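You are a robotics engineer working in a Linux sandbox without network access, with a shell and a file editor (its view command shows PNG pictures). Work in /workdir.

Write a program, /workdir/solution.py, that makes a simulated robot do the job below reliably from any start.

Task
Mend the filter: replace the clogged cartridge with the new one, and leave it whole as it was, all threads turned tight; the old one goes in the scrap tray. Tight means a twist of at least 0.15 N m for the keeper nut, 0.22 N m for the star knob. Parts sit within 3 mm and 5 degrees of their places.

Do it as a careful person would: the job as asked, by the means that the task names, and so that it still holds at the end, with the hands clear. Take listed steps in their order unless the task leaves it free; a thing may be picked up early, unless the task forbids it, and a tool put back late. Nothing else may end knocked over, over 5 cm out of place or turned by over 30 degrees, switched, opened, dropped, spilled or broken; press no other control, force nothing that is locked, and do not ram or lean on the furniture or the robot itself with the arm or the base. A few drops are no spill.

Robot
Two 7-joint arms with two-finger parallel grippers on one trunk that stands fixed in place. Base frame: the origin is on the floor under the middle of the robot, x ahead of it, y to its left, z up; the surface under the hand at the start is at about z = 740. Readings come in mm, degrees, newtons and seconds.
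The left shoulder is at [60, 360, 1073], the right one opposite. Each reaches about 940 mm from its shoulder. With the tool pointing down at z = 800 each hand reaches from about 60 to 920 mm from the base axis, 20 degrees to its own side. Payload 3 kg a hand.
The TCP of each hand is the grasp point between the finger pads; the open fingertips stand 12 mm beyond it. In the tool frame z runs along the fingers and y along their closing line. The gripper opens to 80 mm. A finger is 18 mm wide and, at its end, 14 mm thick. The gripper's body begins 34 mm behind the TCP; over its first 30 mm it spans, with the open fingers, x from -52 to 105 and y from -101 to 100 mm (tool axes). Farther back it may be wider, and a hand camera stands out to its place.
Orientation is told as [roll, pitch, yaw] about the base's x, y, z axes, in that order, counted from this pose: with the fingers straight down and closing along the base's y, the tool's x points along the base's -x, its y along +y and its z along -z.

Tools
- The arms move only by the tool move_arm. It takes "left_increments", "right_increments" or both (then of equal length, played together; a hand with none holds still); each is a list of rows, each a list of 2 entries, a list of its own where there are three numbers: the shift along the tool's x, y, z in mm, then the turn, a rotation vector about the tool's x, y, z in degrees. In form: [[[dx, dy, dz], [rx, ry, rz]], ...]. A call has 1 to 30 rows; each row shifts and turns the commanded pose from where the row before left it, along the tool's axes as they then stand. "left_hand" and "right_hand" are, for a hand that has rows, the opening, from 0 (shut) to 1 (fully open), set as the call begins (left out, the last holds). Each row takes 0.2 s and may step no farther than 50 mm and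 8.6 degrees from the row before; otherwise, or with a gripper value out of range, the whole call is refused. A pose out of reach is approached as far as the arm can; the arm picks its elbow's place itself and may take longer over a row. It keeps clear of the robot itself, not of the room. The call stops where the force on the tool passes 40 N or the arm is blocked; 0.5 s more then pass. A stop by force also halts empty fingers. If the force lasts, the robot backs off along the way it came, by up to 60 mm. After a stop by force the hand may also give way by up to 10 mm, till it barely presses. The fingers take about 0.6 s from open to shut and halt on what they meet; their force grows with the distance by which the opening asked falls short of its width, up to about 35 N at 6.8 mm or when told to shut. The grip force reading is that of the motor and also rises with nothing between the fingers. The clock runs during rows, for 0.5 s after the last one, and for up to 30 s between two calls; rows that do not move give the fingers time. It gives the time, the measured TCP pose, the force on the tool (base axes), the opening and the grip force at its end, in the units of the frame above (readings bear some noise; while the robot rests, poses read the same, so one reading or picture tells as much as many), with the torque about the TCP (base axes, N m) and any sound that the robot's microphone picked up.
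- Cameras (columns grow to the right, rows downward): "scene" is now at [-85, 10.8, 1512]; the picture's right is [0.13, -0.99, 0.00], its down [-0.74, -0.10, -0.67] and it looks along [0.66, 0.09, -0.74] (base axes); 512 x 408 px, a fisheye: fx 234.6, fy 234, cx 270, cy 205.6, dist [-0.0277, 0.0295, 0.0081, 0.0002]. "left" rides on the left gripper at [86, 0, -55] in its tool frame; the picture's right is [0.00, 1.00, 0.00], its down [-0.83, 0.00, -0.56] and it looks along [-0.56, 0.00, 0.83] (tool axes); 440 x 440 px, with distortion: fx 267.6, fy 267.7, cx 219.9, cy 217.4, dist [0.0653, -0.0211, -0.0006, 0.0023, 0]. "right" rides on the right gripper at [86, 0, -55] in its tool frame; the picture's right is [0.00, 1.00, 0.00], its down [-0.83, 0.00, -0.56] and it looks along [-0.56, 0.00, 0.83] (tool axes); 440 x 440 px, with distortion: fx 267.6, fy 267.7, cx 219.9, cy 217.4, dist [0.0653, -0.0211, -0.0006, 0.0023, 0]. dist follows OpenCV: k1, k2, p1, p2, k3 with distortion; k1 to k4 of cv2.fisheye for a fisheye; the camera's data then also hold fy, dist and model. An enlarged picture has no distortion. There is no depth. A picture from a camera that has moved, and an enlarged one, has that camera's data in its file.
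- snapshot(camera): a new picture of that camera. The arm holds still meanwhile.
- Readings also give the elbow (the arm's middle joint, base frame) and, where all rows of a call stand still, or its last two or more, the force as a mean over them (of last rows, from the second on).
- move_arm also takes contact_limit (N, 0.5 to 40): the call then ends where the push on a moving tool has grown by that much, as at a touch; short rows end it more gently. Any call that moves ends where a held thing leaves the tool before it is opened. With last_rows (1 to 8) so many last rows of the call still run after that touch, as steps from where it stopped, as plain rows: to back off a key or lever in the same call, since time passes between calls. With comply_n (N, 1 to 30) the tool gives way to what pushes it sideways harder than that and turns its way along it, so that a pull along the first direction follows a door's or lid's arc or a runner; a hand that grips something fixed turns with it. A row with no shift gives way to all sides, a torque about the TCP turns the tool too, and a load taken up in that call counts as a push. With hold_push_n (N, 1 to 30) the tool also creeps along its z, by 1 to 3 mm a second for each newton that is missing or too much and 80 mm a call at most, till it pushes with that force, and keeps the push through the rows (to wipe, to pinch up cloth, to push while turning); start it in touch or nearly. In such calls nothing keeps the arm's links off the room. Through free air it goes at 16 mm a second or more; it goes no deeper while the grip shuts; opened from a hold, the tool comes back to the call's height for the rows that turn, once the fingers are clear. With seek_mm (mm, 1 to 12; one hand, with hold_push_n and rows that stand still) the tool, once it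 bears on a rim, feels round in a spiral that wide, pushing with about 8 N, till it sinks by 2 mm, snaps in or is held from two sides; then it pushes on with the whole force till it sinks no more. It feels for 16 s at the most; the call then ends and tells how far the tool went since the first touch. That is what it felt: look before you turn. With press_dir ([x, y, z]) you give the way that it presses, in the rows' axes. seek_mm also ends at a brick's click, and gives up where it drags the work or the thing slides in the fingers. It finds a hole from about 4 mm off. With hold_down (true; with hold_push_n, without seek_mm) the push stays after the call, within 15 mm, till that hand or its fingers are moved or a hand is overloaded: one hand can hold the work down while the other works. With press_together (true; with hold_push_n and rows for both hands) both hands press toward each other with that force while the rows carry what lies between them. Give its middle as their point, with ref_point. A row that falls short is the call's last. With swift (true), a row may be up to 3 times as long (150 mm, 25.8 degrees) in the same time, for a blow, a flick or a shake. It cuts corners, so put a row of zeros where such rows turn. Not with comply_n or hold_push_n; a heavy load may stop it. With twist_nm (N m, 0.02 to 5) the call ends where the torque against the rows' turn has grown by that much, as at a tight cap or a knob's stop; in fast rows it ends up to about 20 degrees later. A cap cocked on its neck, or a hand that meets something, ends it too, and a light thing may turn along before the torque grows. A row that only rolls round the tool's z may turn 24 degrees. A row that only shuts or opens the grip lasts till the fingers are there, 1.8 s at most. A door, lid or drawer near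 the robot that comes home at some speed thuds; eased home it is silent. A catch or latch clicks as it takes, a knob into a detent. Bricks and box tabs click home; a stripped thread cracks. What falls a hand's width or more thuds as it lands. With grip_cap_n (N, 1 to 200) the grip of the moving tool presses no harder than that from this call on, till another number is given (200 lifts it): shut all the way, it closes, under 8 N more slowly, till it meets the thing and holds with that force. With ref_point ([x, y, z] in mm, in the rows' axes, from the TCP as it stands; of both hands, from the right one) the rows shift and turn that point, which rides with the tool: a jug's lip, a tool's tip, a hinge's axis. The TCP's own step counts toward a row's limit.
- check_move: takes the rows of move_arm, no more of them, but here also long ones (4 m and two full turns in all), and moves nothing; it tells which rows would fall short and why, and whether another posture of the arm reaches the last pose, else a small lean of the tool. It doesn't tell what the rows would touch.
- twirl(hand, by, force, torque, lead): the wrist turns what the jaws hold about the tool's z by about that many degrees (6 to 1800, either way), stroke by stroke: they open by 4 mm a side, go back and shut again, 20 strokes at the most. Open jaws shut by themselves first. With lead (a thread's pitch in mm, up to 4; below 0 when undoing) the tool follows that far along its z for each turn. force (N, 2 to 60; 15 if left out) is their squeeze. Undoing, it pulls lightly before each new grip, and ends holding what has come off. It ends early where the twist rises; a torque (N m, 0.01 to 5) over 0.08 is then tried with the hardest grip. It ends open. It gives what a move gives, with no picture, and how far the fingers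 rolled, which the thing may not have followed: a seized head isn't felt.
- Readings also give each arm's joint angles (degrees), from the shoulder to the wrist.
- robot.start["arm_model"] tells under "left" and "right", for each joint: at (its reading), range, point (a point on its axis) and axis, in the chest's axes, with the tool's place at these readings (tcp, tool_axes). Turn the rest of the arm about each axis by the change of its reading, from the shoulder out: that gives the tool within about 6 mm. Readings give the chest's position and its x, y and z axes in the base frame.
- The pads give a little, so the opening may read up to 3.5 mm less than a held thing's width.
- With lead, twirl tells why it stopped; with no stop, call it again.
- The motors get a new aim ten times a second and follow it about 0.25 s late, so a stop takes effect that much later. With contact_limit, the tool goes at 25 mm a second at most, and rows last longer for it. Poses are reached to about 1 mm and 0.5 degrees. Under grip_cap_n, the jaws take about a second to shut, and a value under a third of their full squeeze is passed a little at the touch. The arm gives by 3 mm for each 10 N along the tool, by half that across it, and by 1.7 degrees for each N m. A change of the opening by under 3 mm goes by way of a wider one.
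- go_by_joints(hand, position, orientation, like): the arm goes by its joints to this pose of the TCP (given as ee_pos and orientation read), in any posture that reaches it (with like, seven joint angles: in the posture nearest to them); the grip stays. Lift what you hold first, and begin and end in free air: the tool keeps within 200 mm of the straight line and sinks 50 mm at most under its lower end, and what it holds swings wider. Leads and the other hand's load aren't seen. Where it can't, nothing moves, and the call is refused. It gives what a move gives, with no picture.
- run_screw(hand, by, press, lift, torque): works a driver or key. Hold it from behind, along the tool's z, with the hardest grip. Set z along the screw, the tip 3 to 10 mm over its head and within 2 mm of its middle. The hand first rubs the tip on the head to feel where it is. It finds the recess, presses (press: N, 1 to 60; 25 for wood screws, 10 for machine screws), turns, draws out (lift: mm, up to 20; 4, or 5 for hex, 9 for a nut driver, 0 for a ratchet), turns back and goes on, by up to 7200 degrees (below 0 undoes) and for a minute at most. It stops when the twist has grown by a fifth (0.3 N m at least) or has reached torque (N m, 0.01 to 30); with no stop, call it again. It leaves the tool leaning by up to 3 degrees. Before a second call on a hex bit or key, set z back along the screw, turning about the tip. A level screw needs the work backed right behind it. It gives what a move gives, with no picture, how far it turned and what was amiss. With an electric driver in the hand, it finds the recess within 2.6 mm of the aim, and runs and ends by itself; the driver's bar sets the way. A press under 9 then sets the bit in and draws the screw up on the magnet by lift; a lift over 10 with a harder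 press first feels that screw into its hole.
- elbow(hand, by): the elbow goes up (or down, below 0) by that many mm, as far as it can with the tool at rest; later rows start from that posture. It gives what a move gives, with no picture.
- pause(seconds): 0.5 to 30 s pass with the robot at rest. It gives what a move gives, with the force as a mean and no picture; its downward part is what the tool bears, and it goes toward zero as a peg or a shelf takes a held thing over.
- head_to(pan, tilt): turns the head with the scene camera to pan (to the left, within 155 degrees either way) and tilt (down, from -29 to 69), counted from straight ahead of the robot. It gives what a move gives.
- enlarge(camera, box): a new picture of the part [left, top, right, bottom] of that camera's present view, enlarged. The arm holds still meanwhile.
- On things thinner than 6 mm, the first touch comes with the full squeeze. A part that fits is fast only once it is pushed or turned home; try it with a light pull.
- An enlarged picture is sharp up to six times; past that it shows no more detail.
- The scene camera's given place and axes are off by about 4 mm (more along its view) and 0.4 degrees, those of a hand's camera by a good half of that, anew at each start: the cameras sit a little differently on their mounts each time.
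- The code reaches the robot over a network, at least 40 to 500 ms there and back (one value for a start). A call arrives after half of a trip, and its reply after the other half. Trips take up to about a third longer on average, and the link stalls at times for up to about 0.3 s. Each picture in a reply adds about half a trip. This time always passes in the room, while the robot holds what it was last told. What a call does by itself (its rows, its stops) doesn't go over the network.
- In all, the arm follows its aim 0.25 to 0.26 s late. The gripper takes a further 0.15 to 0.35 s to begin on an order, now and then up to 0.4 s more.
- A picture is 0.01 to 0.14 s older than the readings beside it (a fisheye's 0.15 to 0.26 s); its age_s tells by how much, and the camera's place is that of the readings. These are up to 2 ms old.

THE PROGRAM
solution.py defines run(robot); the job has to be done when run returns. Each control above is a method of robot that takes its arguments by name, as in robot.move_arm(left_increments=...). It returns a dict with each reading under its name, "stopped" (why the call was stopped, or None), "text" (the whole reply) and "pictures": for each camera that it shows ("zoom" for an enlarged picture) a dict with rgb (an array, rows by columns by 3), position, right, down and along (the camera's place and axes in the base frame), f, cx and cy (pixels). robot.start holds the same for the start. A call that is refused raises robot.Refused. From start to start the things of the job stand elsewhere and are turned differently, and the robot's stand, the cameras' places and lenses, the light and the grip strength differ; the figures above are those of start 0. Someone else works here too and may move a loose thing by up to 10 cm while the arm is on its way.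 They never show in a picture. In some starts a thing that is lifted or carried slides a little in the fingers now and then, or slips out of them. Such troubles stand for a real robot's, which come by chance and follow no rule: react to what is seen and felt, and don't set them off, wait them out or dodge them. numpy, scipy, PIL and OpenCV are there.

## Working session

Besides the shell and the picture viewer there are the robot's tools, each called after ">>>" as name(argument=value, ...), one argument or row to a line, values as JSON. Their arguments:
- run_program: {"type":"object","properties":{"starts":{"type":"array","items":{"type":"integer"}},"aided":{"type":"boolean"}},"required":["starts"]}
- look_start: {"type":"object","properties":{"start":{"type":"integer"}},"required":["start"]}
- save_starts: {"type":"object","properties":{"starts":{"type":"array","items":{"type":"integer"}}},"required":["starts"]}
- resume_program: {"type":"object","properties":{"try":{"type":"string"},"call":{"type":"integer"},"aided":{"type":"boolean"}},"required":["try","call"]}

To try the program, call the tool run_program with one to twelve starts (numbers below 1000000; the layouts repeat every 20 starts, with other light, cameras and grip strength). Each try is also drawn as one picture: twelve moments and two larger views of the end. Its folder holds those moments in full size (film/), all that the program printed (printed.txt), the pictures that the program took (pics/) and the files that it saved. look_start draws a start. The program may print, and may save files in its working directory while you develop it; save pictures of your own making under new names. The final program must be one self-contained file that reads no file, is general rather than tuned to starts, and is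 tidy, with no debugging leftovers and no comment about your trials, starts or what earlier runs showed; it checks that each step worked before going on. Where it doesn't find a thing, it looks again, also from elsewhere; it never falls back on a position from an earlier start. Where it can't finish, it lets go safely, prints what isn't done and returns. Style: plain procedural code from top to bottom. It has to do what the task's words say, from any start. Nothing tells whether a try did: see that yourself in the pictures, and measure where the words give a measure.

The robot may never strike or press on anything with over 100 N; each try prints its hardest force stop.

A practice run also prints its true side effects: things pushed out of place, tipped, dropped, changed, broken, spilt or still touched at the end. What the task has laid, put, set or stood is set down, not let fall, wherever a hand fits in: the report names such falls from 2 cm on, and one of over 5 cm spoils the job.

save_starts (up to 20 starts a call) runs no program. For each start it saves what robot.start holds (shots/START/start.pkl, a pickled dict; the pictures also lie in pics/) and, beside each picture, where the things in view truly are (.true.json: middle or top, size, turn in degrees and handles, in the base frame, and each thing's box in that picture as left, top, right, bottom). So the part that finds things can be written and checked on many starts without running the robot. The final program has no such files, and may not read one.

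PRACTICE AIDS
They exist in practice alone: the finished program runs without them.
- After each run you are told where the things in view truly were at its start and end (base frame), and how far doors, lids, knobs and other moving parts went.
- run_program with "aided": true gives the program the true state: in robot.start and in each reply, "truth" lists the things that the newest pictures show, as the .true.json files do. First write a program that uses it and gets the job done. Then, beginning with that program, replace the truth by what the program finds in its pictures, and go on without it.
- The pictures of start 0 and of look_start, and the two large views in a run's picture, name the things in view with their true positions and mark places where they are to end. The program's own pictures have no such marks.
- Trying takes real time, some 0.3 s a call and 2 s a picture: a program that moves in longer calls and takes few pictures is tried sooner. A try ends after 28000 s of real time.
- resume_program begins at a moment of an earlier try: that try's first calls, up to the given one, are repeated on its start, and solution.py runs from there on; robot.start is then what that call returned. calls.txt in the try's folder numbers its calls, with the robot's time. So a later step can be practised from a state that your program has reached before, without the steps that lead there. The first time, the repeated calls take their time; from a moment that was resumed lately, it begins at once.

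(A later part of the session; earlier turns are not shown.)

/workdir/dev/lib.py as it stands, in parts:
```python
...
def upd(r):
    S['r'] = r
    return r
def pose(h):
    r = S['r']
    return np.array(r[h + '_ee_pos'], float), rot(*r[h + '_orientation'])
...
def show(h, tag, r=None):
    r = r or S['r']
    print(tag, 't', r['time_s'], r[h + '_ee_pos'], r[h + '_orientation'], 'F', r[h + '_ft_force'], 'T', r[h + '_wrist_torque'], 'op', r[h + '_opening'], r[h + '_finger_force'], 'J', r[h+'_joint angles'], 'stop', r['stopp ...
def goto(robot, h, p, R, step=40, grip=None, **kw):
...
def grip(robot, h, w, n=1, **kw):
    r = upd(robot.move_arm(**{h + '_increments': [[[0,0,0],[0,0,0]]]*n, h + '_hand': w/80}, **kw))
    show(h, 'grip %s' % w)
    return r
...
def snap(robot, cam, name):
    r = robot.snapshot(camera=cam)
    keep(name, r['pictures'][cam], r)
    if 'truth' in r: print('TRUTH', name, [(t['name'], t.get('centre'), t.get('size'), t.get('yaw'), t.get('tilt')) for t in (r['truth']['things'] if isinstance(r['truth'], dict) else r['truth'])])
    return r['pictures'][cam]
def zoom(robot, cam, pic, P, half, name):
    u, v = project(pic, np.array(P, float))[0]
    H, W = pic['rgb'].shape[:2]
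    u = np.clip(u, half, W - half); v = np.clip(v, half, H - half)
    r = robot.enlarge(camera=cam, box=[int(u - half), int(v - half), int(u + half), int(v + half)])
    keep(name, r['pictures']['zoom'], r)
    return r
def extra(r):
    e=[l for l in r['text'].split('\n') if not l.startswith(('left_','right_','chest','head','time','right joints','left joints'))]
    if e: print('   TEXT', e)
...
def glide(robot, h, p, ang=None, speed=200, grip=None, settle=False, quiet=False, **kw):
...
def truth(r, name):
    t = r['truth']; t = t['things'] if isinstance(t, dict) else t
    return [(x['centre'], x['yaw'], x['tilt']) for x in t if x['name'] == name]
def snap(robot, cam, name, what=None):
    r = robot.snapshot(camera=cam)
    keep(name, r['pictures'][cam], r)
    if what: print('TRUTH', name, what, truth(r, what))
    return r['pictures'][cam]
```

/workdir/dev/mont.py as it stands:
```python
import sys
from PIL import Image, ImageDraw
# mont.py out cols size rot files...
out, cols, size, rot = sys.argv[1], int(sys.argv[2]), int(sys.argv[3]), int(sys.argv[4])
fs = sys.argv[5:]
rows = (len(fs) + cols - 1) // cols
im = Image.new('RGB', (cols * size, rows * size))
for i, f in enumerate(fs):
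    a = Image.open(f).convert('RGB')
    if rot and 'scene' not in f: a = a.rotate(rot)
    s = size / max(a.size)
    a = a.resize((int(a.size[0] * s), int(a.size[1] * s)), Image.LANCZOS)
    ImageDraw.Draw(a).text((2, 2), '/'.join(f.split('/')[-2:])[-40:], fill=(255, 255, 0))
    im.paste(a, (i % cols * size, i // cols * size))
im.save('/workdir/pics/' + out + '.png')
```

```bash
cd /workdir; tail -1 runs/006_start0/calls.txt; cat >> dev/lib.py <<'EOF'
def rel(robot,h,d=(0,0,0),yaw=0,n=1,still=0,tag='rel',**kw):
    R=pose(h)[1]
    rows=[[(R.T@np.array(d,float)/n).tolist(),(R.T@np.array([0,0,yaw/n])).tolist()]]*n+[[[0,0,0],[0,0,0]]]*still
    r=upd(robot.move_arm(**{h+'_increments':rows},**kw))
    if tag: show(h,tag); extra(r)
    return r
EOF
sed -i "s/, 'J', r\[h+'_joint angles'\]/, 'J', [int(x) for x in r[h+'_joint angles']]/" dev/lib.py
cat dev/lib.py > solution.py; cat >> solution.py <<'EOF'
def run(robot):
    upd(robot.start)
    h='right'
    glide(robot,h,[480,-170,950],[0,43,-90])
    glide(robot,h,[480,-170,772])
    glide(robot,h,[480,-170,750],speed=15,contact_limit=3)
    grip(robot,h,50)
    glide(robot,h,[480,-170,820]); snap(robot,h,'nut2','keeper nut')
    glide(robot,h,[480,-170,960],grip=75)
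    glide(robot,h,[685,0,960],[0,43,-90]); pic=snap(robot,h,'carb0'); zoom(robot,h,pic,[685,0,860],50,'carb0z')
    glide(robot,h,[685,0,845],[0,43,-90],speed=50,settle=True,contact_limit=5)
    grip(robot,h,0)
    glide(robot,h,[685,0,965],speed=50); snap(robot,h,'carb1','carbon block')
    glide(robot,h,[470,-60,965])
    glide(robot,h,[470,-60,780])
    glide(robot,h,[470,-60,758],speed=15,contact_limit=3)
    grip(robot,h,75)
    glide(robot,h,[470,-60,840]); snap(robot,h,'carb2','carbon block')
    glide(robot,h,[470,-60,960])
    glide(robot,h,[685,0,960],[0,68,-90]); pic=snap(robot,h,'old0'); zoom(robot,h,pic,[685,0,860],50,'old0z')
    glide(robot,h,[685,-20,930],[0,68,-90])
    glide(robot,h,[685,-20,815],[0,68,-90],speed=50,contact_limit=5)
    glide(robot,h,[685,0,815],[0,68,-90],speed=50,settle=True,contact_limit=5)
    grip(robot,h,0); snap(robot,h,'oldg','clogged cartridge')
    glide(robot,h,[685,0,985],speed=50); snap(robot,h,'old1','clogged cartridge')
    glide(robot,h,[700,-250,985])
    glide(robot,h,[700,-250,810])
    glide(robot,h,[700,-250,780],speed=15,contact_limit=3); snap(robot,h,'old2','clogged cartridge')
    grip(robot,h,75)
    glide(robot,h,[700,-250,960]); snap(robot,h,'old3','clogged cartridge')
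    g='left'
    glide(robot,g,[560,0,880],[0,-30,0]); pic=snap(robot,g,'bare'); zoom(robot,g,pic,[685,0,840],130,'barez')
    glide(robot,g,[560,234,900],[0,0,0])
    glide(robot,g,[655,234,850],[0,0,0]); snap(robot,g,'new0','new cartridge')
    glide(robot,g,[655,234,780],[0,0,0],speed=50,settle=True)
    grip(robot,g,0)
    glide(robot,g,[655,234,795],speed=50); snap(robot,g,'new1','new cartridge')
    glide(robot,g,[500,150,795])
    glide(robot,g,[500,150,770],speed=15,contact_limit=3)
    grip(robot,g,75)
    glide(robot,g,[500,150,900]); snap(robot,g,'new2','new cartridge')
    glide(robot,g,[500,450,1100])
    glide(robot,h,[500,150,900],[0,68,-90]); snap(robot,h,'new3','new cartridge')
    glide(robot,h,[500,150,782],[0,68,-90],speed=50,settle=True,contact_limit=5)
    grip(robot,h,0); snap(robot,'scene','scene_newg')
    glide(robot,h,[500,150,980]); snap(robot,h,'new4','new cartridge')
    glide(robot,h,[685,0,980],settle=True); snap(robot,h,'new5','new cartridge')
    glide(robot,h,[685,0,800],speed=25,contact_limit=6); snap(robot,h,'new6','new cartridge')
EOF
```

```text
291 695.2 s snapshot
```

>>> resume_program(
  try="006_start0",
  call=290,
  aided=true,
)

```text
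start 0: the program ran to its end; ended at 821 s after 71 calls; force stops 0; side effects: rf new is still touched; picture: runs/007_start0/film.png
truly, at the start (base frame, mm): new cartridge middle [655.0, 234.0, 765.0], turned 123.0 degrees; carbon block middle [685.0, 0.0, 838.0], turned -90.0 degrees; filter bowl middle [685.0, 0.0, 833.0], turned -90.0 degrees; sealing collar middle [685.0, 0.0, 901.0], turned -90.0 degrees; star knob middle [685.0, 0.0, 914.0], turned -90.0 degrees; clogged cartridge middle [685.0, 0.0, 795.0], turned -90.0 degrees; scrap top [700.0, -270.0, 744.0], turned -90.0 degrees; scrap tray middle [700.0, -270.0, 752.0], turned -90.0 degrees
truly, at the end (base frame, mm): new cartridge middle [685.0, 0.0, 795.0], turned 123.0 degrees; carbon block middle [471.0, -59.0, 758.0], turned -90.0 degrees; filter bowl middle [620.0, -479.0, 803.0], turned -90.0 degrees; keeper nut middle [480.0, -169.0, 747.0], turned 27.0 degrees; star knob middle [559.0, -120.0, 748.0], turned -92.0 degrees; clogged cartridge middle [700.0, -250.0, 769.0], turned -90.0 degrees; scrap top [700.0, -270.0, 744.0], turned -90.0 degrees; scrap tray middle [700.0, -270.0, 752.0], turned -90.0 degrees; leaflet middle [970.0, 249.0, 873.0], turned -93.0 degrees
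 0.01, 0.01] op 75.7 0.0 J [12, 24, 10, 137, -14, 18, 35] stop None
glide [500. 150. 900.] [0. 0. 0.] t 789.6 [498.6, 149.9, 900.3] [0.1, -0.1, 0.0] F [0.8, -0.5, -0.1] T [0.0, -0.04, -0.01] op 75.7 0.0 J [8, 6, 17, 139, -3, 34, 28] stop None
TRUTH new2 new cartridge [([500.0, 151.0, 765.0], 123.0, 0)]
glide [ 500.  450. 1100.] [ 0. -0.  0.] t 792.9 [502.4, 449.9, 1100.1] [0.1, 0.0, 0.0] F [0.2, 0.3, 0.0] T [0.04, -0.01, 0.01] op 75.7 0.0 J [-7, -18, -3, 133, -1, 64, -10] stop None
glide [500. 150. 900.] [  0.  68. -90.] t 796.4 [499.6, 148.6, 900.8] [0.2, 67.9, -90.0] F [0.2, -0.1, -0.8] T [0.01, 0.0, 0.02] op 75.3 0.0 J [9, 35, 36, 113, 103, 33, 30] stop None
TRUTH new3 new cartridge [([500.0, 151.0, 765.0], 123.0, 0)]
glide [500. 150. 782.] [  0.  68. -90.] t 802.3 [499.9, 151.3, 782.0] [0.2, 67.9, -89.9] F [0.1, -0.2, 0.3] T [0.02, -0.01, -0.01] op 75.3 0.0 J [13, 51, 31, 105, 106, 34, 18] stop None
glide [500. 150. 782.] [  0.  68. -90.] t 803.4 [500.2, 149.3, 781.2] [-0.1, 68.4, -89.6] F [0.1, 0.7, 0.4] T [-0.01, -0.01, -0.01] op 75.3 0.0 J [12, 51, 31, 105, 105, 35, 18] stop None
grip 0 t 805.1 [500.3, 149.3, 781.3] [0.0, 68.4, -89.6] F [0.3, -0.4, 0.1] T [-0.03, 0.01, 0.02] op 51.1 34.8 J [12, 51, 31, 105, 105, 35, 18] stop None
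glide [500. 150. 980.] [  0.  68. -90.] t 807.6 [501.2, 152.1, 980.1] [-0.3, 68.2, -90.0] F [-0.2, -1.1, 0.1] T [0.0, 0.02, 0.01] op 51.0 35.2 J [7, 25, 38, 115, 98, 34, 42] stop None
TRUTH new4 new cartridge [([501.0, 154.0, 964.0], 123.0, 0)]
glide [685.   0. 980.] [ -0.  68. -90.] t 810.4 [683.7, -0.4, 979.3] [-0.4, 68.3, -90.1] F [0.9, 0.4, -0.9] T [0.02, 0.01, -0.02] op 51.0 34.8 J [-2, 35, 25, 98, 72, 52, 55] stop None
glide [685.   0. 980.] [ -0.  68. -90.] t 811.4 [685.7, -0.2, 979.8] [-0.4, 68.2, -90.1] F [0.1, 0.5, 0.0] T [0.01, -0.01, 0.0] op 51.1 35.0 J [-1, 35, 25, 98, 72, 52, 56] stop None
TRUTH new5 new cartridge [([685.0, 2.0, 964.0], 123.0, 0)]
glide [685.   0. 800.] [ -0.  68. -90.] t 820.4 [685.3, -1.7, 811.5] [-0.2, 68.3, -89.9] F [0.5, 0.0, 0.4] T [-0.03, -0.01, 0.02] op 51.1 34.6 J [0, 54, 24, 91, 74, 49, 42] stop stopped in row 7 (right hand): the force on the tool changed by as much as was asked; the commanded pose now lies on the row's line, as far along as the tool got
   TEXT ["stopped in row 7 (right hand): the force on the tool changed by as much as was asked; the commanded pose now lies on the row's line, as far along as the tool got"]
TRUTH new6 new cartridge [([685.0, 0.0, 795.0], 123.0, 0)]
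```

```bash
cd /workdir/runs/007_start0; grep  "TRUTH\|stopped\|TEXT\|grip 0" printed.txt | cut -c1-220; python3 /workdir/dev/mont.py a 4 400 180 ../006_start0/nutgrip.png ../006_start0/nutup.png nut2.png carb0z.png carb1.png carb2.png oldg.png old2.png barez.png new1.png new5.png scene_newg.png
```

```text
glide [ 480. -170.  750.] [  0.  43. -90.] t 702.2 [480.3, -170.0, 757.6] [0.1, 43.1, -89.6] F [-0.1, 0.1, 0.0] T [-0.04, -0.01, -0.02] op 30.5 34.6 J [-5, 29, 20, 137, 82, 32, 23] stop stopped in row 8 (right hand): the
   TEXT ["stopped in row 8 (right hand): the force on the tool changed by as much as was asked; the commanded pose now lies on the row's line, as far along as the tool got"]
TRUTH nut2 keeper nut [([480.0, -169.0, 747.0], 27.0, 0)]
grip 0 t 719.3 [684.4, -0.8, 845.0] [0.3, 43.0, -89.8] F [0.4, 0.1, -0.7] T [-0.01, 0.02, 0.03] op 51.4 34.6 J [7, 44, 20, 95, 48, 34, 70] stop None
TRUTH carb1 carbon block [([685.0, 2.0, 959.0], -90.0, 0)]
glide [470. -60. 758.] [  0.  43. -90.] t 730.3 [470.9, -59.9, 765.0] [0.3, 43.0, -89.8] F [-0.3, -0.5, 0.0] T [0.01, 0.02, 0.03] op 51.4 34.7 J [3, 33, 27, 131, 92, 24, 25] stop stopped in row 9 (right hand): the force 
   TEXT ["stopped in row 9 (right hand): the force on the tool changed by as much as was asked; the commanded pose now lies on the row's line, as far along as the tool got"]
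TRUTH carb2 carbon block [([471.0, -59.0, 758.0], -90.0, 0)]
grip 0 t 749.6 [684.8, -0.4, 814.9] [0.1, 68.3, -90.0] F [-0.6, -0.2, 0.2] T [0.0, 0.0, -0.03] op 51.3 34.9 J [0, 54, 23, 91, 75, 49, 42] stop None
TRUTH oldg clogged cartridge [([685.0, 0.0, 795.0], -90.0, 0)]
TRUTH old1 clogged cartridge [([685.0, 1.0, 964.0], -90.0, 0)]
glide [ 700. -250.  780.] [  0.  68. -90.] t 762.1 [701.5, -250.4, 788.8] [0.1, 68.3, -90.0] F [-0.7, 0.4, -0.3] T [0.03, 0.02, -0.03] op 51.3 35.7 J [-17, 54, 14, 92, 63, 68, 39] stop stopped in row 10 (right hand): the
   TEXT ["stopped in row 10 (right hand): the force on the tool changed by as much as was asked; the commanded pose now lies on the row's line, as far along as the tool got"]
TRUTH old2 clogged cartridge [([702.0, -250.0, 769.0], -90.0, 0)]
TRUTH old3 clogged cartridge [([700.0, -250.0, 769.0], -90.0, 0)]
TRUTH new0 new cartridge [([655.0, 234.0, 765.0], 123.0, 0)]
grip 0 t 780.0 [655.2, 234.4, 779.8] [0.1, 0.0, 0.0] F [0.6, -0.8, -0.1] T [-0.05, 0.0, 0.02] op 51.5 35.6 J [1, 37, 10, 112, -12, 31, 20] stop None
TRUTH new1 new cartridge [([655.0, 234.0, 780.0], 123.0, 0)]
glide [500. 150. 770.] [0. 0. 0.] t 786.5 [501.3, 150.0, 779.9] [0.1, 0.0, 0.0] F [-0.4, 0.4, 0.2] T [0.0, 0.01, 0.02] op 51.5 35.3 J [12, 24, 10, 137, -14, 18, 36] stop stopped in row 8 (left hand): the force on the too
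   TEXT ["stopped in row 8 (left hand): the force on the tool changed by as much as was asked; the commanded pose now lies on the row's line, as far along as the tool got"]
TRUTH new2 new cartridge [([500.0, 151.0, 765.0], 123.0, 0)]
TRUTH new3 new cartridge [([500.0, 151.0, 765.0], 123.0, 0)]
grip 0 t 805.1 [500.3, 149.3, 781.3] [0.0, 68.4, -89.6] F [0.3, -0.4, 0.1] T [-0.03, 0.01, 0.02] op 51.1 34.8 J [12, 51, 31, 105, 105, 35, 18] stop None
TRUTH new4 new cartridge [([501.0, 154.0, 964.0], 123.0, 0)]
TRUTH new5 new cartridge [([685.0, 2.0, 964.0], 123.0, 0)]
glide [685.   0. 800.] [ -0.  68. -90.] t 820.4 [685.3, -1.7, 811.5] [-0.2, 68.3, -89.9] F [0.5, 0.0, 0.4] T [-0.03, -0.01, 0.02] op 51.1 34.6 J [0, 54, 24, 91, 74, 49, 42] stop stopped in row 7 (right hand): the force o
   TEXT ["stopped in row 7 (right hand): the force on the tool changed by as much as was asked; the commanded pose now lies on the row's line, as far along as the tool got"]
TRUTH new6 new cartridge [([685.0, 0.0, 795.0], 123.0, 0)]
```

View /workdir/pics/a.png

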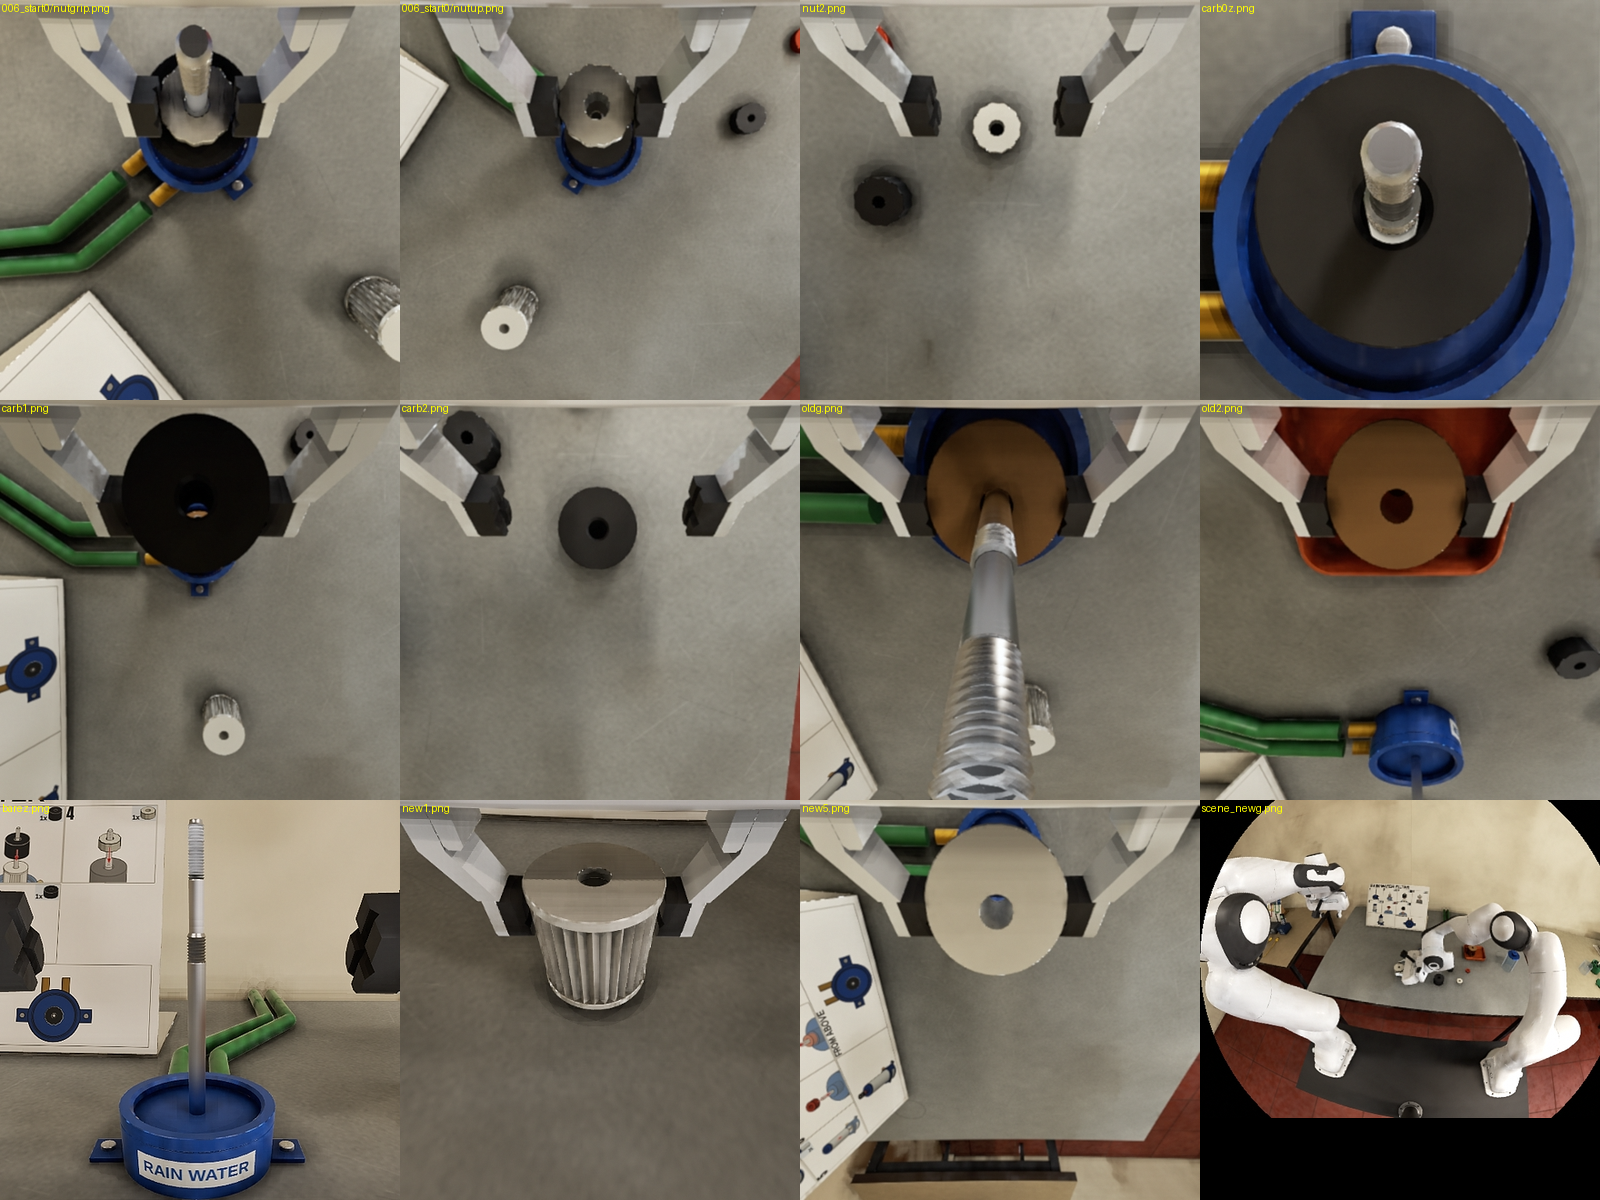

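```bash
cd /workdir; tail -1 runs/007_start0/calls.txt; 
sed -i "s/'chest','head','time','right joints'/'stopped in','chest','head','time','right joints'/; s/'stop', r\['stopped'\])/'stop', str(r['stopped'])[:150].replace('the force on the tool changed by as much as was asked; the commanded pose now lies on the row','TOUCH'))/" dev/lib.py
cat dev/lib.py > solution.py; cat >> solution.py <<'EOF'
def run(robot):
    upd(robot.start)
    h='right'
    grip(robot,h,75)
    glide(robot,h,[685,-20,812],speed=50)
    glide(robot,h,[685,-20,960])
    glide(robot,h,[471,-59,960],[0,43,-90])
    glide(robot,h,[471,-59,810])
    glide(robot,h,[471,-59,765],speed=50,settle=True)
    grip(robot,h,0)
    glide(robot,h,[471,-59,960])
    glide(robot,h,[685,0,960],settle=True); snap(robot,h,'carb5','carbon block')
    glide(robot,h,[685,0,835],speed=25,contact_limit=6); snap(robot,h,'carb6','carbon block')
    grip(robot,h,75)
    glide(robot,h,[685,-5,960])
    glide(robot,h,[480,-169,960],[0,43,-90],grip=50)
    glide(robot,h,[480,-169,800])
    glide(robot,h,[480,-169,757],speed=50,settle=True)
    grip(robot,h,0)
    glide(robot,h,[480,-169,950])
    glide(robot,h,[685,0,950],[0,43,-60],settle=True); snap(robot,h,'nut5','keeper nut')
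    glide(robot,h,[685,0,875],speed=20,contact_limit=6); snap(robot,h,'nut6','keeper nut')
    z=pose(h)[0][2]
    for i in range(45):
        if i<8: rel(robot,h,(0,0,-1.2),0,1,still=2,tag='press')
        r=rel(robot,h,(0,0,-.3),-66,12,still=2,tag='turn',twist_nm=0.15)
        if i<10 or i%4==0: snap(robot,h,'nutt%d'%i,'keeper nut')
        if r['stopped']: break
        z=pose(h)[0][2]
        upd(robot.move_arm(right_increments=[[[0,0,0],[0,0,0]]],right_hand=46/80))
        glide(robot,h,[685,0,max(z,872.5)],[0,43,-60],settle=True,quiet=True)
        upd(robot.move_arm(right_increments=[[[0,0,0],[0,0,0]]],right_hand=0))
    snap(robot,h,'nutend','keeper nut')
    for i in range(14):
        rel(robot,h,(0,0,0),-1,1,still=3,tag='inch')
    snap(robot,h,'nutend','keeper nut')
EOF
```

```text
361 820.6 s snapshot
```

>>> resume_program(
  try="007_start0",
  call=360,
  aided=true,
)

```text
start 0: the program ran to its end; ended at 1247 s after 228 calls; force stops 0; side effects: rf keeper is still touched; picture: runs/008_start0/film.png
truly, at the start (base frame, mm): new cartridge middle [655.0, 234.0, 765.0], turned 123.0 degrees; carbon block middle [685.0, 0.0, 838.0], turned -90.0 degrees; filter bowl middle [685.0, 0.0, 833.0], turned -90.0 degrees; sealing collar middle [685.0, 0.0, 901.0], turned -90.0 degrees; star knob middle [685.0, 0.0, 914.0], turned -90.0 degrees; clogged cartridge middle [685.0, 0.0, 795.0], turned -90.0 degrees; scrap top [700.0, -270.0, 744.0], turned -90.0 degrees; scrap tray middle [700.0, -270.0, 752.0], turned -90.0 degrees
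truly, at the end (base frame, mm): new cartridge middle [685.0, -1.0, 795.0], turned 121.0 degrees; carbon block middle [684.0, -1.0, 838.0], turned -92.0 degrees; filter bowl middle [620.0, -479.0, 803.0], turned -90.0 degrees; keeper nut middle [685.0, 0.0, 863.0], turned 30.0 degrees; star knob middle [559.0, -120.0, 748.0], turned -92.0 degrees; clogged cartridge middle [700.0, -250.0, 769.0], turned -90.0 degrees; scrap top [700.0, -270.0, 744.0], turned -90.0 degrees; scrap tray middle [700.0, -270.0, 752.0], turned -90.0 degrees; leaflet middle [970.0, 249.0, 873.0], turned -93.0 degrees
226.2 [685.3, 0.6, 877.7] [0.0, 43.5, -105.9] F [-1.1, 0.6, 0.4] T [-0.03, 0.15, -0.08] op 29.5 34.5 J [10, 38, 20, 101, 60, 22, 76] stop stopped in row 10 (right hand): the torque grew by the amount asked; the commanded pose is now the measured one
TRUTH nutt32 keeper nut [([685.0, 0.0, 863.0], 40.0, 0)]
TRUTH nutend keeper nut [([685.0, 0.0, 863.0], 40.0, 0)]
inch t 1228.2 [685.3, 0.6, 877.7] [0.1, 43.5, -105.9] F [1.1, 0.5, -0.2] T [0.04, 0.11, 0.36] op 29.5 34.4 J [10, 38, 20, 101, 60, 22, 75] stop None
inch t 1229.6 [685.3, 0.6, 877.7] [0.2, 43.5, -106.8] F [1.1, 2.0, 1.2] T [0.06, 0.12, 0.43] op 29.5 34.3 J [10, 38, 20, 101, 61, 21, 76] stop None
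inch t 1231.0 [685.3, 0.6, 877.7] [0.2, 43.5, -108.0] F [1.5, 0.0, -0.2] T [0.1, -0.04, 0.16] op 29.5 34.9 J [10, 38, 20, 102, 62, 20, 76] stop None
inch t 1232.5 [685.3, 0.6, 877.7] [0.3, 43.6, -108.6] F [2.6, 2.3, -0.2] T [0.09, 0.1, 0.45] op 29.5 34.6 J [10, 38, 20, 102, 62, 20, 76] stop None
inch t 1233.9 [685.3, 0.6, 877.7] [0.3, 43.7, -109.7] F [1.9, 2.6, 0.9] T [0.08, -0.07, 0.41] op 29.5 34.9 J [10, 38, 21, 102, 63, 18, 76] stop None
inch t 1235.3 [685.3, 0.6, 877.7] [0.2, 43.7, -110.8] F [0.5, 2.9, 0.9] T [0.04, -0.08, 0.29] op 29.5 34.7 J [10, 38, 21, 102, 64, 18, 76] stop None
inch t 1236.7 [685.2, 0.5, 877.7] [0.3, 43.8, -111.7] F [0.9, 1.8, 0.7] T [0.06, 0.12, 0.48] op 29.6 34.7 J [10, 38, 21, 102, 65, 17, 76] stop None
inch t 1238.2 [685.2, 0.4, 877.7] [0.3, 43.8, -112.7] F [0.1, 2.9, 0.6] T [0.02, 0.09, 0.4] op 29.6 34.8 J [11, 38, 21, 102, 66, 16, 76] stop None
inch t 1239.6 [685.2, 0.4, 877.7] [0.3, 43.9, -113.6] F [0.8, 1.6, 0.9] T [0.11, 0.22, 0.54] op 29.6 34.4 J [11, 38, 22, 102, 66, 15, 76] stop None
inch t 1241.0 [685.3, 0.4, 877.7] [0.2, 43.5, -114.8] F [4.5, 3.3, 0.5] T [0.17, -0.1, 0.24] op 29.9 35.1 J [11, 38, 21, 103, 66, 14, 77] stop None
inch t 1242.4 [685.3, 0.4, 877.7] [0.3, 43.5, -115.7] F [0.9, 1.2, 0.3] T [-0.07, -0.24, 0.07] op 29.9 34.6 J [11, 38, 21, 103, 67, 13, 77] stop None
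inch t 1243.9 [685.3, 0.5, 877.7] [0.3, 43.5, -116.6] F [1.4, 0.3, 0.7] T [-0.09, -0.22, 0.21] op 29.9 34.7 J [11, 38, 22, 103, 68, 12, 77] stop None
inch t 1245.3 [685.3, 0.5, 877.7] [0.3, 43.5, -117.4] F [2.4, 0.0, 0.7] T [0.13, 0.2, 0.61] op 30.0 34.7 J [11, 38, 22, 103, 68, 11, 77] stop None
inch t 1246.7 [685.3, 0.6, 877.7] [0.4, 43.5, -118.4] F [5.2, 1.7, -0.4] T [0.08, 0.09, 0.59] op 30.0 34.5 J [11, 38, 22, 103, 69, 10, 77] stop None
TRUTH nutend keeper nut [([685.0, 0.0, 863.0], 30.0, 0)]
```

```bash
cd /workdir/runs/008_start0; grep -v "^glide.*None$" printed.txt | sed 's/ J \[[^]]*\]//; s/ stop None//' | cut -c1-220
```

```text
grip 75 t 821.7 [685.7, -2.8, 811.6] [-0.2, 68.3, -89.9] F [-0.3, 0.4, -0.1] T [-0.01, 0.02, -0.01] op 75.0 0.0
grip 0 t 834.8 [470.7, -59.3, 765.3] [0.0, 42.9, -89.9] F [0.4, -0.8, -0.4] T [-0.01, -0.01, 0.01] op 51.4 34.8
TRUTH carb5 carbon block [([685.0, 0.0, 953.0], -90.0, 0)]
glide [685.   0. 835.] [  0.  43. -90.] t 846.6 [684.6, -1.5, 845.4] [0.1, 42.9, -89.9] F [0.0, -0.7, 0.1] T [0.02, -0.03, -0.05] op 51.4 34.7 stop stopped in row 26 (right hand): TOUCH's line, as far along as 
TRUTH carb6 carbon block [([685.0, -1.0, 838.0], -90.0, 0)]
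grip 75 t 848.2 [684.8, -2.6, 845.3] [0.1, 42.9, -89.9] F [-0.2, -0.4, 0.0] T [-0.02, 0.0, 0.01] op 75.6 0.0
grip 0 t 859.6 [479.8, -169.0, 757.3] [0.1, 42.9, -89.9] F [-0.7, -1.0, -0.2] T [-0.02, 0.02, 0.02] op 30.8 35.1
TRUTH nut5 keeper nut [([685.0, 0.0, 940.0], 57.0, 0)]
glide [685.   0. 875.] [ -0.  43. -60.] t 870.5 [684.9, -0.1, 882.1] [0.1, 43.1, -60.0] F [-2.8, -0.7, 1.4] T [-0.06, 0.08, -0.05] op 30.5 35.1 stop stopped in row 20 (right hand): TOUCH's line, as far along as 
TRUTH nut6 keeper nut [([685.0, 0.0, 872.0], 56.0, 0)]
press t 872.0 [684.9, -0.1, 882.1] [0.1, 43.1, -60.0] F [-2.9, -0.4, 3.1] T [-0.07, 0.06, -0.03] op 30.5 34.8
turn t 875.5 [685.0, -0.1, 881.8] [0.0, 42.9, -126.1] F [-3.9, 1.2, 0.0] T [0.09, 0.06, 0.04] op 30.5 35.1
TRUTH nutt0 keeper nut [([685.0, 0.0, 872.0], -10.0, 0)]
press t 884.5 [685.0, -0.3, 882.1] [-0.2, 42.9, -60.3] F [-0.7, -0.4, 3.8] T [-0.01, 0.05, 0.02] op 30.9 34.9
turn t 888.0 [684.8, -0.3, 881.8] [-0.7, 43.1, -126.6] F [-3.9, -2.1, 3.6] T [0.0, 0.03, -0.04] op 30.9 34.8
TRUTH nutt1 keeper nut [([685.0, 0.0, 871.0], -77.0, 0)]
press t 896.5 [685.3, -0.6, 882.0] [0.0, 43.2, -59.8] F [-2.4, -2.8, 2.4] T [-0.01, 0.0, -0.04] op 30.9 35.3
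turn t 899.9 [684.6, -0.5, 881.8] [-0.1, 43.3, -126.1] F [-0.3, 1.8, 4.3] T [0.01, 0.07, -0.04] op 30.9 34.9
TRUTH nutt2 keeper nut [([685.0, 0.0, 871.0], -144.0, 0)]
press t 908.9 [685.2, 0.1, 881.3] [0.5, 42.9, -59.2] F [-2.3, -0.3, -0.1] T [-0.03, 0.04, -0.04] op 31.0 35.2
turn t 912.3 [684.7, -0.3, 881.1] [0.4, 43.0, -125.5] F [1.6, 3.0, 0.1] T [0.02, 0.03, -0.01] op 31.0 34.9
TRUTH nutt3 keeper nut [([685.0, 0.0, 871.0], 150.0, 0)]
press t 920.6 [684.8, 0.3, 881.1] [-0.8, 43.0, -61.0] F [0.0, -0.3, 3.1] T [-0.14, 0.18, -0.01] op 30.1 35.2
turn t 924.1 [684.8, 0.0, 880.9] [-0.8, 43.4, -126.7] F [-1.4, -0.9, 2.7] T [0.02, 0.02, -0.01] op 30.4 35.5
TRUTH nutt4 keeper nut [([685.0, 0.0, 871.0], 85.0, 0)]
press t 931.9 [685.5, -0.9, 880.9] [-0.1, 43.0, -59.8] F [-1.1, -3.0, 2.0] T [0.01, -0.01, 0.01] op 29.6 34.9
turn t 935.3 [684.5, -0.6, 880.9] [0.1, 43.1, -126.0] F [-3.0, -0.5, 3.0] T [-0.01, -0.01, 0.01] op 29.6 35.0
TRUTH nutt5 keeper nut [([685.0, 0.0, 870.0], 16.0, 0)]
press t 943.6 [685.1, 0.1, 881.3] [-0.3, 43.2, -60.4] F [-3.7, -1.5, 2.9] T [0.02, 0.03, -0.01] op 29.9 34.9
turn t 947.1 [685.0, -0.0, 881.0] [0.1, 43.2, -126.1] F [-3.8, -0.9, 3.1] T [0.02, -0.04, -0.01] op 30.0 34.6
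TRUTH nutt6 keeper nut [([685.0, 0.0, 870.0], -52.0, 0)]
press t 955.6 [684.8, 0.4, 881.3] [-0.1, 43.5, -60.1] F [-0.3, 0.1, 1.8] T [0.0, 0.08, -0.02] op 30.8 35.2
turn t 959.0 [685.1, 0.4, 881.0] [0.0, 43.7, -126.0] F [2.3, 1.1, 2.9] T [0.03, 0.02, 0.01] op 30.8 34.8
TRUTH nutt7 keeper nut [([685.0, 0.0, 870.0], -115.0, 0)]
turn t 969.9 [685.6, 0.8, 880.7] [-0.3, 43.1, -126.4] F [2.9, 4.3, -0.3] T [0.05, 0.08, -0.02] op 31.1 34.7
TRUTH nutt8 keeper nut [([685.0, 0.0, 869.0], 179.0, 0)]
turn t 982.2 [685.0, -0.4, 879.6] [0.0, 43.1, -125.9] F [-0.8, -3.2, -1.6] T [0.02, 0.01, -0.02] op 30.9 35.1
TRUTH nutt9 keeper nut [([685.0, 0.0, 869.0], 113.0, 0)]
turn t 994.0 [685.3, 0.5, 879.8] [-0.6, 43.1, -126.5] F [0.4, 2.7, -1.3] T [0.02, 0.0, -0.05] op 30.6 34.9
turn t 1004.6 [685.0, -0.1, 879.8] [0.4, 43.0, -125.8] F [-6.0, -5.2, 2.8] T [-0.02, -0.22, 0.0] op 29.9 35.2
turn t 1015.8 [685.2, 0.0, 879.5] [0.0, 43.1, -126.0] F [-0.5, -0.5, -0.3] T [0.02, 0.02, 0.0] op 29.6 34.7
TRUTH nutt12 keeper nut [([685.0, 0.0, 868.0], -89.0, 0)]
turn t 1026.5 [685.2, 0.2, 879.5] [-0.3, 43.4, -126.4] F [1.6, 0.2, -1.5] T [0.04, 0.02, -0.02] op 30.4 35.0
turn t 1037.0 [684.6, -0.3, 879.0] [0.2, 43.1, -125.7] F [-0.2, -2.3, 0.0] T [0.02, 0.0, 0.04] op 30.5 35.1
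turn t 1047.7 [684.7, -0.8, 878.6] [-0.7, 43.1, -126.4] F [-3.7, 1.3, -0.3] T [0.01, 0.04, -0.01] op 31.3 35.5
turn t 1058.1 [684.7, -0.4, 878.7] [-0.2, 43.4, -126.3] F [5.1, 0.6, 1.8] T [0.07, 0.03, -0.02] op 31.2 34.7
TRUTH nutt16 keeper nut [([685.0, 0.0, 867.0], 4.0, 0)]
turn t 1069.3 [684.7, -0.3, 878.3] [-0.4, 42.7, -126.2] F [1.1, -2.4, 0.3] T [0.03, 0.04, 0.01] op 30.7 34.6
turn t 1079.2 [685.5, 0.2, 878.1] [-0.6, 43.2, -126.4] F [2.3, -0.1, 1.3] T [-0.01, -0.02, 0.01] op 29.7 35.6
turn t 1089.7 [684.6, -0.4, 878.3] [0.2, 42.7, -126.1] F [0.9, 3.4, 0.7] T [0.02, 0.08, 0.03] op 29.6 34.5
turn t 1100.6 [685.2, 0.2, 878.2] [-0.4, 42.9, -126.8] F [-1.0, 1.4, 0.1] T [0.06, 0.02, -0.06] op 30.1 34.3
TRUTH nutt20 keeper nut [([685.0, 0.0, 866.0], 96.0, 0)]
turn t 1111.3 [684.9, -0.2, 878.3] [0.4, 43.4, -125.9] F [1.6, 1.4, 2.3] T [-0.02, 0.05, -0.03] op 30.9 34.5
turn t 1121.8 [684.5, -0.6, 879.1] [-0.4, 43.0, -126.6] F [0.0, 2.4, -0.1] T [0.03, -0.01, 0.01] op 31.0 34.7
turn t 1133.0 [685.3, 0.1, 879.2] [0.2, 43.4, -125.6] F [-0.8, -1.8, -1.7] T [-0.04, -0.05, -0.03] op 30.5 34.4
turn t 1143.5 [684.8, -0.2, 878.9] [0.1, 43.4, -126.1] F [3.7, 1.9, 0.2] T [0.04, -0.01, 0.0] op 30.0 35.1
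TRUTH nutt24 keeper nut [([685.0, 0.0, 865.0], -166.0, 0)]
turn t 1153.9 [684.9, -0.1, 879.5] [0.4, 43.4, -125.9] F [-3.1, 3.1, 0.0] T [-0.08, -0.1, -0.04] op 29.8 35.2
turn t 1163.7 [685.0, 0.1, 879.6] [0.0, 43.8, -126.2] F [4.3, 1.8, 1.3] T [0.05, 0.05, 0.02] op 30.2 34.3
turn t 1173.6 [685.3, 0.6, 878.9] [-0.3, 43.2, -126.4] F [2.2, 2.5, -0.7] T [0.05, 0.06, -0.01] op 30.3 35.3
turn t 1184.1 [685.2, 0.2, 877.8] [0.0, 43.2, -126.3] F [3.6, 4.1, 0.9] T [0.04, -0.06, -0.03] op 30.8 34.7
TRUTH nutt28 keeper nut [([685.0, 0.0, 864.0], -75.0, 0)]
turn t 1195.0 [684.8, -0.4, 876.8] [0.2, 43.2, -125.7] F [0.7, 3.7, -0.4] T [0.01, 0.02, 0.03] op 31.2 35.2
turn t 1205.5 [685.4, 0.4, 876.3] [-0.3, 43.5, -126.1] F [-0.1, 1.7, 0.5] T [0.0, 0.04, -0.02] op 30.5 34.8
turn t 1215.7 [685.0, 0.2, 877.2] [-0.3, 43.3, -126.3] F [3.5, 3.5, 1.6] T [0.08, 0.07, -0.01] op 29.9 34.6
turn t 1226.2 [685.3, 0.6, 877.7] [0.0, 43.5, -105.9] F [-1.1, 0.6, 0.4] T [-0.03, 0.15, -0.08] op 29.5 34.5 stop stopped in row 10 (right hand): the torque grew by the amount asked; the commanded pose is now the measure
TRUTH nutt32 keeper nut [([685.0, 0.0, 863.0], 40.0, 0)]
TRUTH nutend keeper nut [([685.0, 0.0, 863.0], 40.0, 0)]
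inch t 1228.2 [685.3, 0.6, 877.7] [0.1, 43.5, -105.9] F [1.1, 0.5, -0.2] T [0.04, 0.11, 0.36] op 29.5 34.4
inch t 1229.6 [685.3, 0.6, 877.7] [0.2, 43.5, -106.8] F [1.1, 2.0, 1.2] T [0.06, 0.12, 0.43] op 29.5 34.3
inch t 1231.0 [685.3, 0.6, 877.7] [0.2, 43.5, -108.0] F [1.5, 0.0, -0.2] T [0.1, -0.04, 0.16] op 29.5 34.9
inch t 1232.5 [685.3, 0.6, 877.7] [0.3, 43.6, -108.6] F [2.6, 2.3, -0.2] T [0.09, 0.1, 0.45] op 29.5 34.6
inch t 1233.9 [685.3, 0.6, 877.7] [0.3, 43.7, -109.7] F [1.9, 2.6, 0.9] T [0.08, -0.07, 0.41] op 29.5 34.9
inch t 1235.3 [685.3, 0.6, 877.7] [0.2, 43.7, -110.8] F [0.5, 2.9, 0.9] T [0.04, -0.08, 0.29] op 29.5 34.7
inch t 1236.7 [685.2, 0.5, 877.7] [0.3, 43.8, -111.7] F [0.9, 1.8, 0.7] T [0.06, 0.12, 0.48] op 29.6 34.7
inch t 1238.2 [685.2, 0.4, 877.7] [0.3, 43.8, -112.7] F [0.1, 2.9, 0.6] T [0.02, 0.09, 0.4] op 29.6 34.8
inch t 1239.6 [685.2, 0.4, 877.7] [0.3, 43.9, -113.6] F [0.8, 1.6, 0.9] T [0.11, 0.22, 0.54] op 29.6 34.4
inch t 1241.0 [685.3, 0.4, 877.7] [0.2, 43.5, -114.8] F [4.5, 3.3, 0.5] T [0.17, -0.1, 0.24] op 29.9 35.1
inch t 1242.4 [685.3, 0.4, 877.7] [0.3, 43.5, -115.7] F [0.9, 1.2, 0.3] T [-0.07, -0.24, 0.07] op 29.9 34.6
inch t 1243.9 [685.3, 0.5, 877.7] [0.3, 43.5, -116.6] F [1.4, 0.3, 0.7] T [-0.09, -0.22, 0.21] op 29.9 34.7
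inch t 1245.3 [685.3, 0.5, 877.7] [0.3, 43.5, -117.4] F [2.4, 0.0, 0.7] T [0.13, 0.2, 0.61] op 30.0 34.7
inch t 1246.7 [685.3, 0.6, 877.7] [0.4, 43.5, -118.4] F [5.2, 1.7, -0.4] T [0.08, 0.09, 0.59] op 30.0 34.5
TRUTH nutend keeper nut [([685.0, 0.0, 863.0], 30.0, 0)]
```

```bash
cd /workdir; tail -19 runs/008_start0/calls.txt | head -5; 
cat dev/lib.py > solution.py; cat >> solution.py <<'EOF'
def run(robot):
    upd(robot.start)
    h='right'
    grip(robot,h,46)
    glide(robot,h,[685,0,873],[0,43,-60],settle=True,quiet=True)
    grip(robot,h,0); snap(robot,h,'nutend','keeper nut')
    r=rel(robot,h,(0,0,-.1),-24,6,tag='turn'); 
    for k in range(2):
        grip(robot,h,46)
        glide(robot,h,[685,0,873],[0,43,-60],settle=True,quiet=True)
        grip(robot,h,0)
        for i in range(16):
            r=rel(robot,h,(0,0,0),-4,3,still=1,tag=None); extra(r)
            T=[]
            for j in range(5):
                r=upd(robot.pause(seconds=.5)); T.append(r['right_wrist_torque'][2]); extra(r)
            print(r['right_orientation'],r['right_opening'],T,truth(robot.snapshot(camera=h),'keeper nut'))
EOF
```

```text
570 1223.6 s move_arm
571 1226.2 s move_arm
572 1226.3 s snapshot
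573 1226.6 s snapshot
574 1228.2 s move_arm
```

>>> resume_program(
  try="008_start0",
  call=570,
  aided=true,
)

```text
start 0: the program ran to its end; ended at 1474 s after 238 calls; force stops 0; side effects: rf keeper is still touched; picture: runs/009_start0/film.png
truly, at the start (base frame, mm): new cartridge middle [655.0, 234.0, 765.0], turned 123.0 degrees; carbon block middle [685.0, 0.0, 838.0], turned -90.0 degrees; filter bowl middle [685.0, 0.0, 833.0], turned -90.0 degrees; sealing collar middle [685.0, 0.0, 901.0], turned -90.0 degrees; star knob middle [685.0, 0.0, 914.0], turned -90.0 degrees; clogged cartridge middle [685.0, 0.0, 795.0], turned -90.0 degrees; scrap top [700.0, -270.0, 744.0], turned -90.0 degrees; scrap tray middle [700.0, -270.0, 752.0], turned -90.0 degrees
truly, at the end (base frame, mm): new cartridge middle [685.0, -1.0, 795.0], turned 120.0 degrees; carbon block middle [684.0, -1.0, 838.0], turned -94.0 degrees; filter bowl middle [620.0, -479.0, 803.0], turned -90.0 degrees; keeper nut middle [685.0, 0.0, 863.0], turned 21.0 degrees; star knob middle [559.0, -120.0, 748.0], turned -92.0 degrees; clogged cartridge middle [700.0, -250.0, 769.0], turned -90.0 degrees; scrap top [700.0, -270.0, 744.0], turned -90.0 degrees; scrap tray middle [700.0, -270.0, 752.0], turned -90.0 degrees; leaflet middle [970.0, 249.0, 873.0], turned -93.0 degrees
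11] [([685.0, 0.0, 863.0], 35.0, 0)]
[0.3, 42.9, -95.7] 31.0 [0.32, -0.14, -0.17, -0.02, 0.28] [([685.0, 0.0, 863.0], 35.0, 0)]
[0.1, 42.9, -100.2] 30.3 [-0.19, -0.26, -0.38, -0.3, -0.32] [([685.0, 0.0, 863.0], 35.0, 0)]
[0.2, 43.0, -104.0] 30.2 [-0.16, -0.3, -0.34, -0.05, 0.02] [([685.0, 0.0, 863.0], 35.0, 0)]
[0.3, 42.9, -108.0] 29.7 [0.17, 0.22, 0.3, 0.33, 0.24] [([685.0, 0.0, 863.0], 34.0, 0)]
[0.3, 42.9, -111.8] 29.8 [0.44, 0.41, 0.28, -0.26, 0.27] [([685.0, 0.0, 863.0], 32.0, 0)]
[0.1, 42.9, -115.7] 29.8 [0.42, -0.02, 0.11, 0.26, -0.32] [([685.0, 0.0, 863.0], 29.0, 0)]
[0.0, 42.9, -119.6] 29.7 [0.35, -0.11, 0.05, 0.54, -0.22] [([685.0, 0.0, 863.0], 26.0, 0)]
[0.2, 42.8, -123.4] 30.2 [0.67, 0.63, 0.12, 0.21, 0.22] [([685.0, 0.0, 863.0], 24.0, 0)]
grip 46 t 1352.8 [684.4, -0.4, 873.8] [0.1, 42.8, -123.9] F [0.6, -0.3, 0.2] T [0.0, 0.01, 0.01] op 46.2 0.1 J [13, 39, 22, 102, 72, 5, 79] stop None
grip 0 t 1358.6 [684.9, 0.3, 872.8] [-0.3, 43.1, -59.8] F [-2.6, -1.5, 1.5] T [-0.08, 0.05, -0.02] op 30.8 35.3 J [9, 51, 16, 76, 32, 66, 63] stop None
[-0.3, 43.1, -63.9] 30.9 [0.04, -0.2, 0.31, 0.34, 0.35] [([685.0, 0.0, 863.0], 24.0, 0)]
[-0.3, 43.0, -67.9] 30.9 [0.02, 0.37, 0.29, 0.29, 0.24] [([685.0, 0.0, 863.0], 23.0, 0)]
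[-0.1, 43.1, -72.0] 30.8 [0.22, 0.27, 0.21, 0.16, 0.21] [([685.0, 0.0, 863.0], 23.0, 0)]
[0.0, 43.0, -76.2] 30.3 [0.14, 0.2, -0.01, -0.34, 0.08] [([685.0, 0.0, 863.0], 24.0, 0)]
[-0.2, 43.1, -80.3] 30.2 [-0.39, -0.03, -0.01, -0.27, -0.4] [([685.0, 0.0, 863.0], 24.0, 0)]
[-0.6, 43.0, -84.1] 29.9 [0.01, -0.33, -0.38, 0.32, 0.16] [([685.0, 0.0, 863.0], 24.0, 0)]
[-0.4, 42.9, -87.7] 30.0 [0.78, -0.03, 0.5, 0.67, -0.23] [([685.0, 0.0, 863.0], 23.0, 0)]
[0.0, 43.0, -91.5] 30.4 [0.62, 0.63, 0.53, 0.38, 0.13] [([685.0, 0.0, 863.0], 22.0, 0)]
[0.1, 43.0, -95.6] 30.7 [0.15, 0.33, 0.03, 0.37, 0.03] [([685.0, 0.0, 863.0], 22.0, 0)]
[-0.2, 42.9, -99.8] 30.9 [0.38, -0.01, -0.14, -0.18, 0.45] [([685.0, 0.0, 863.0], 22.0, 0)]
[-0.2, 43.1, -103.7] 30.9 [0.01, -0.11, 0.21, -0.14, 0.3] [([685.0, 0.0, 863.0], 22.0, 0)]
[-0.1, 43.1, -107.4] 30.9 [0.54, 0.36, 0.27, -0.09, 0.28] [([685.0, 0.0, 863.0], 21.0, 0)]
[0.0, 43.1, -111.8] 30.7 [-0.09, 0.14, 0.04, 0.08, -0.06] [([685.0, 0.0, 863.0], 21.0, 0)]
[0.0, 43.1, -116.0] 30.4 [0.05, 0.04, 0.15, -0.36, -0.25] [([685.0, 0.0, 863.0], 22.0, 0)]
[0.1, 43.2, -120.2] 30.3 [0.4, 0.1, 0.38, 0.02, 0.1] [([685.0, 0.0, 863.0], 22.0, 0)]
[0.1, 43.0, -123.8] 30.2 [0.38, 0.04, 0.5, 0.36, 0.39] [([685.0, 0.0, 863.0], 21.0, 0)]
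```

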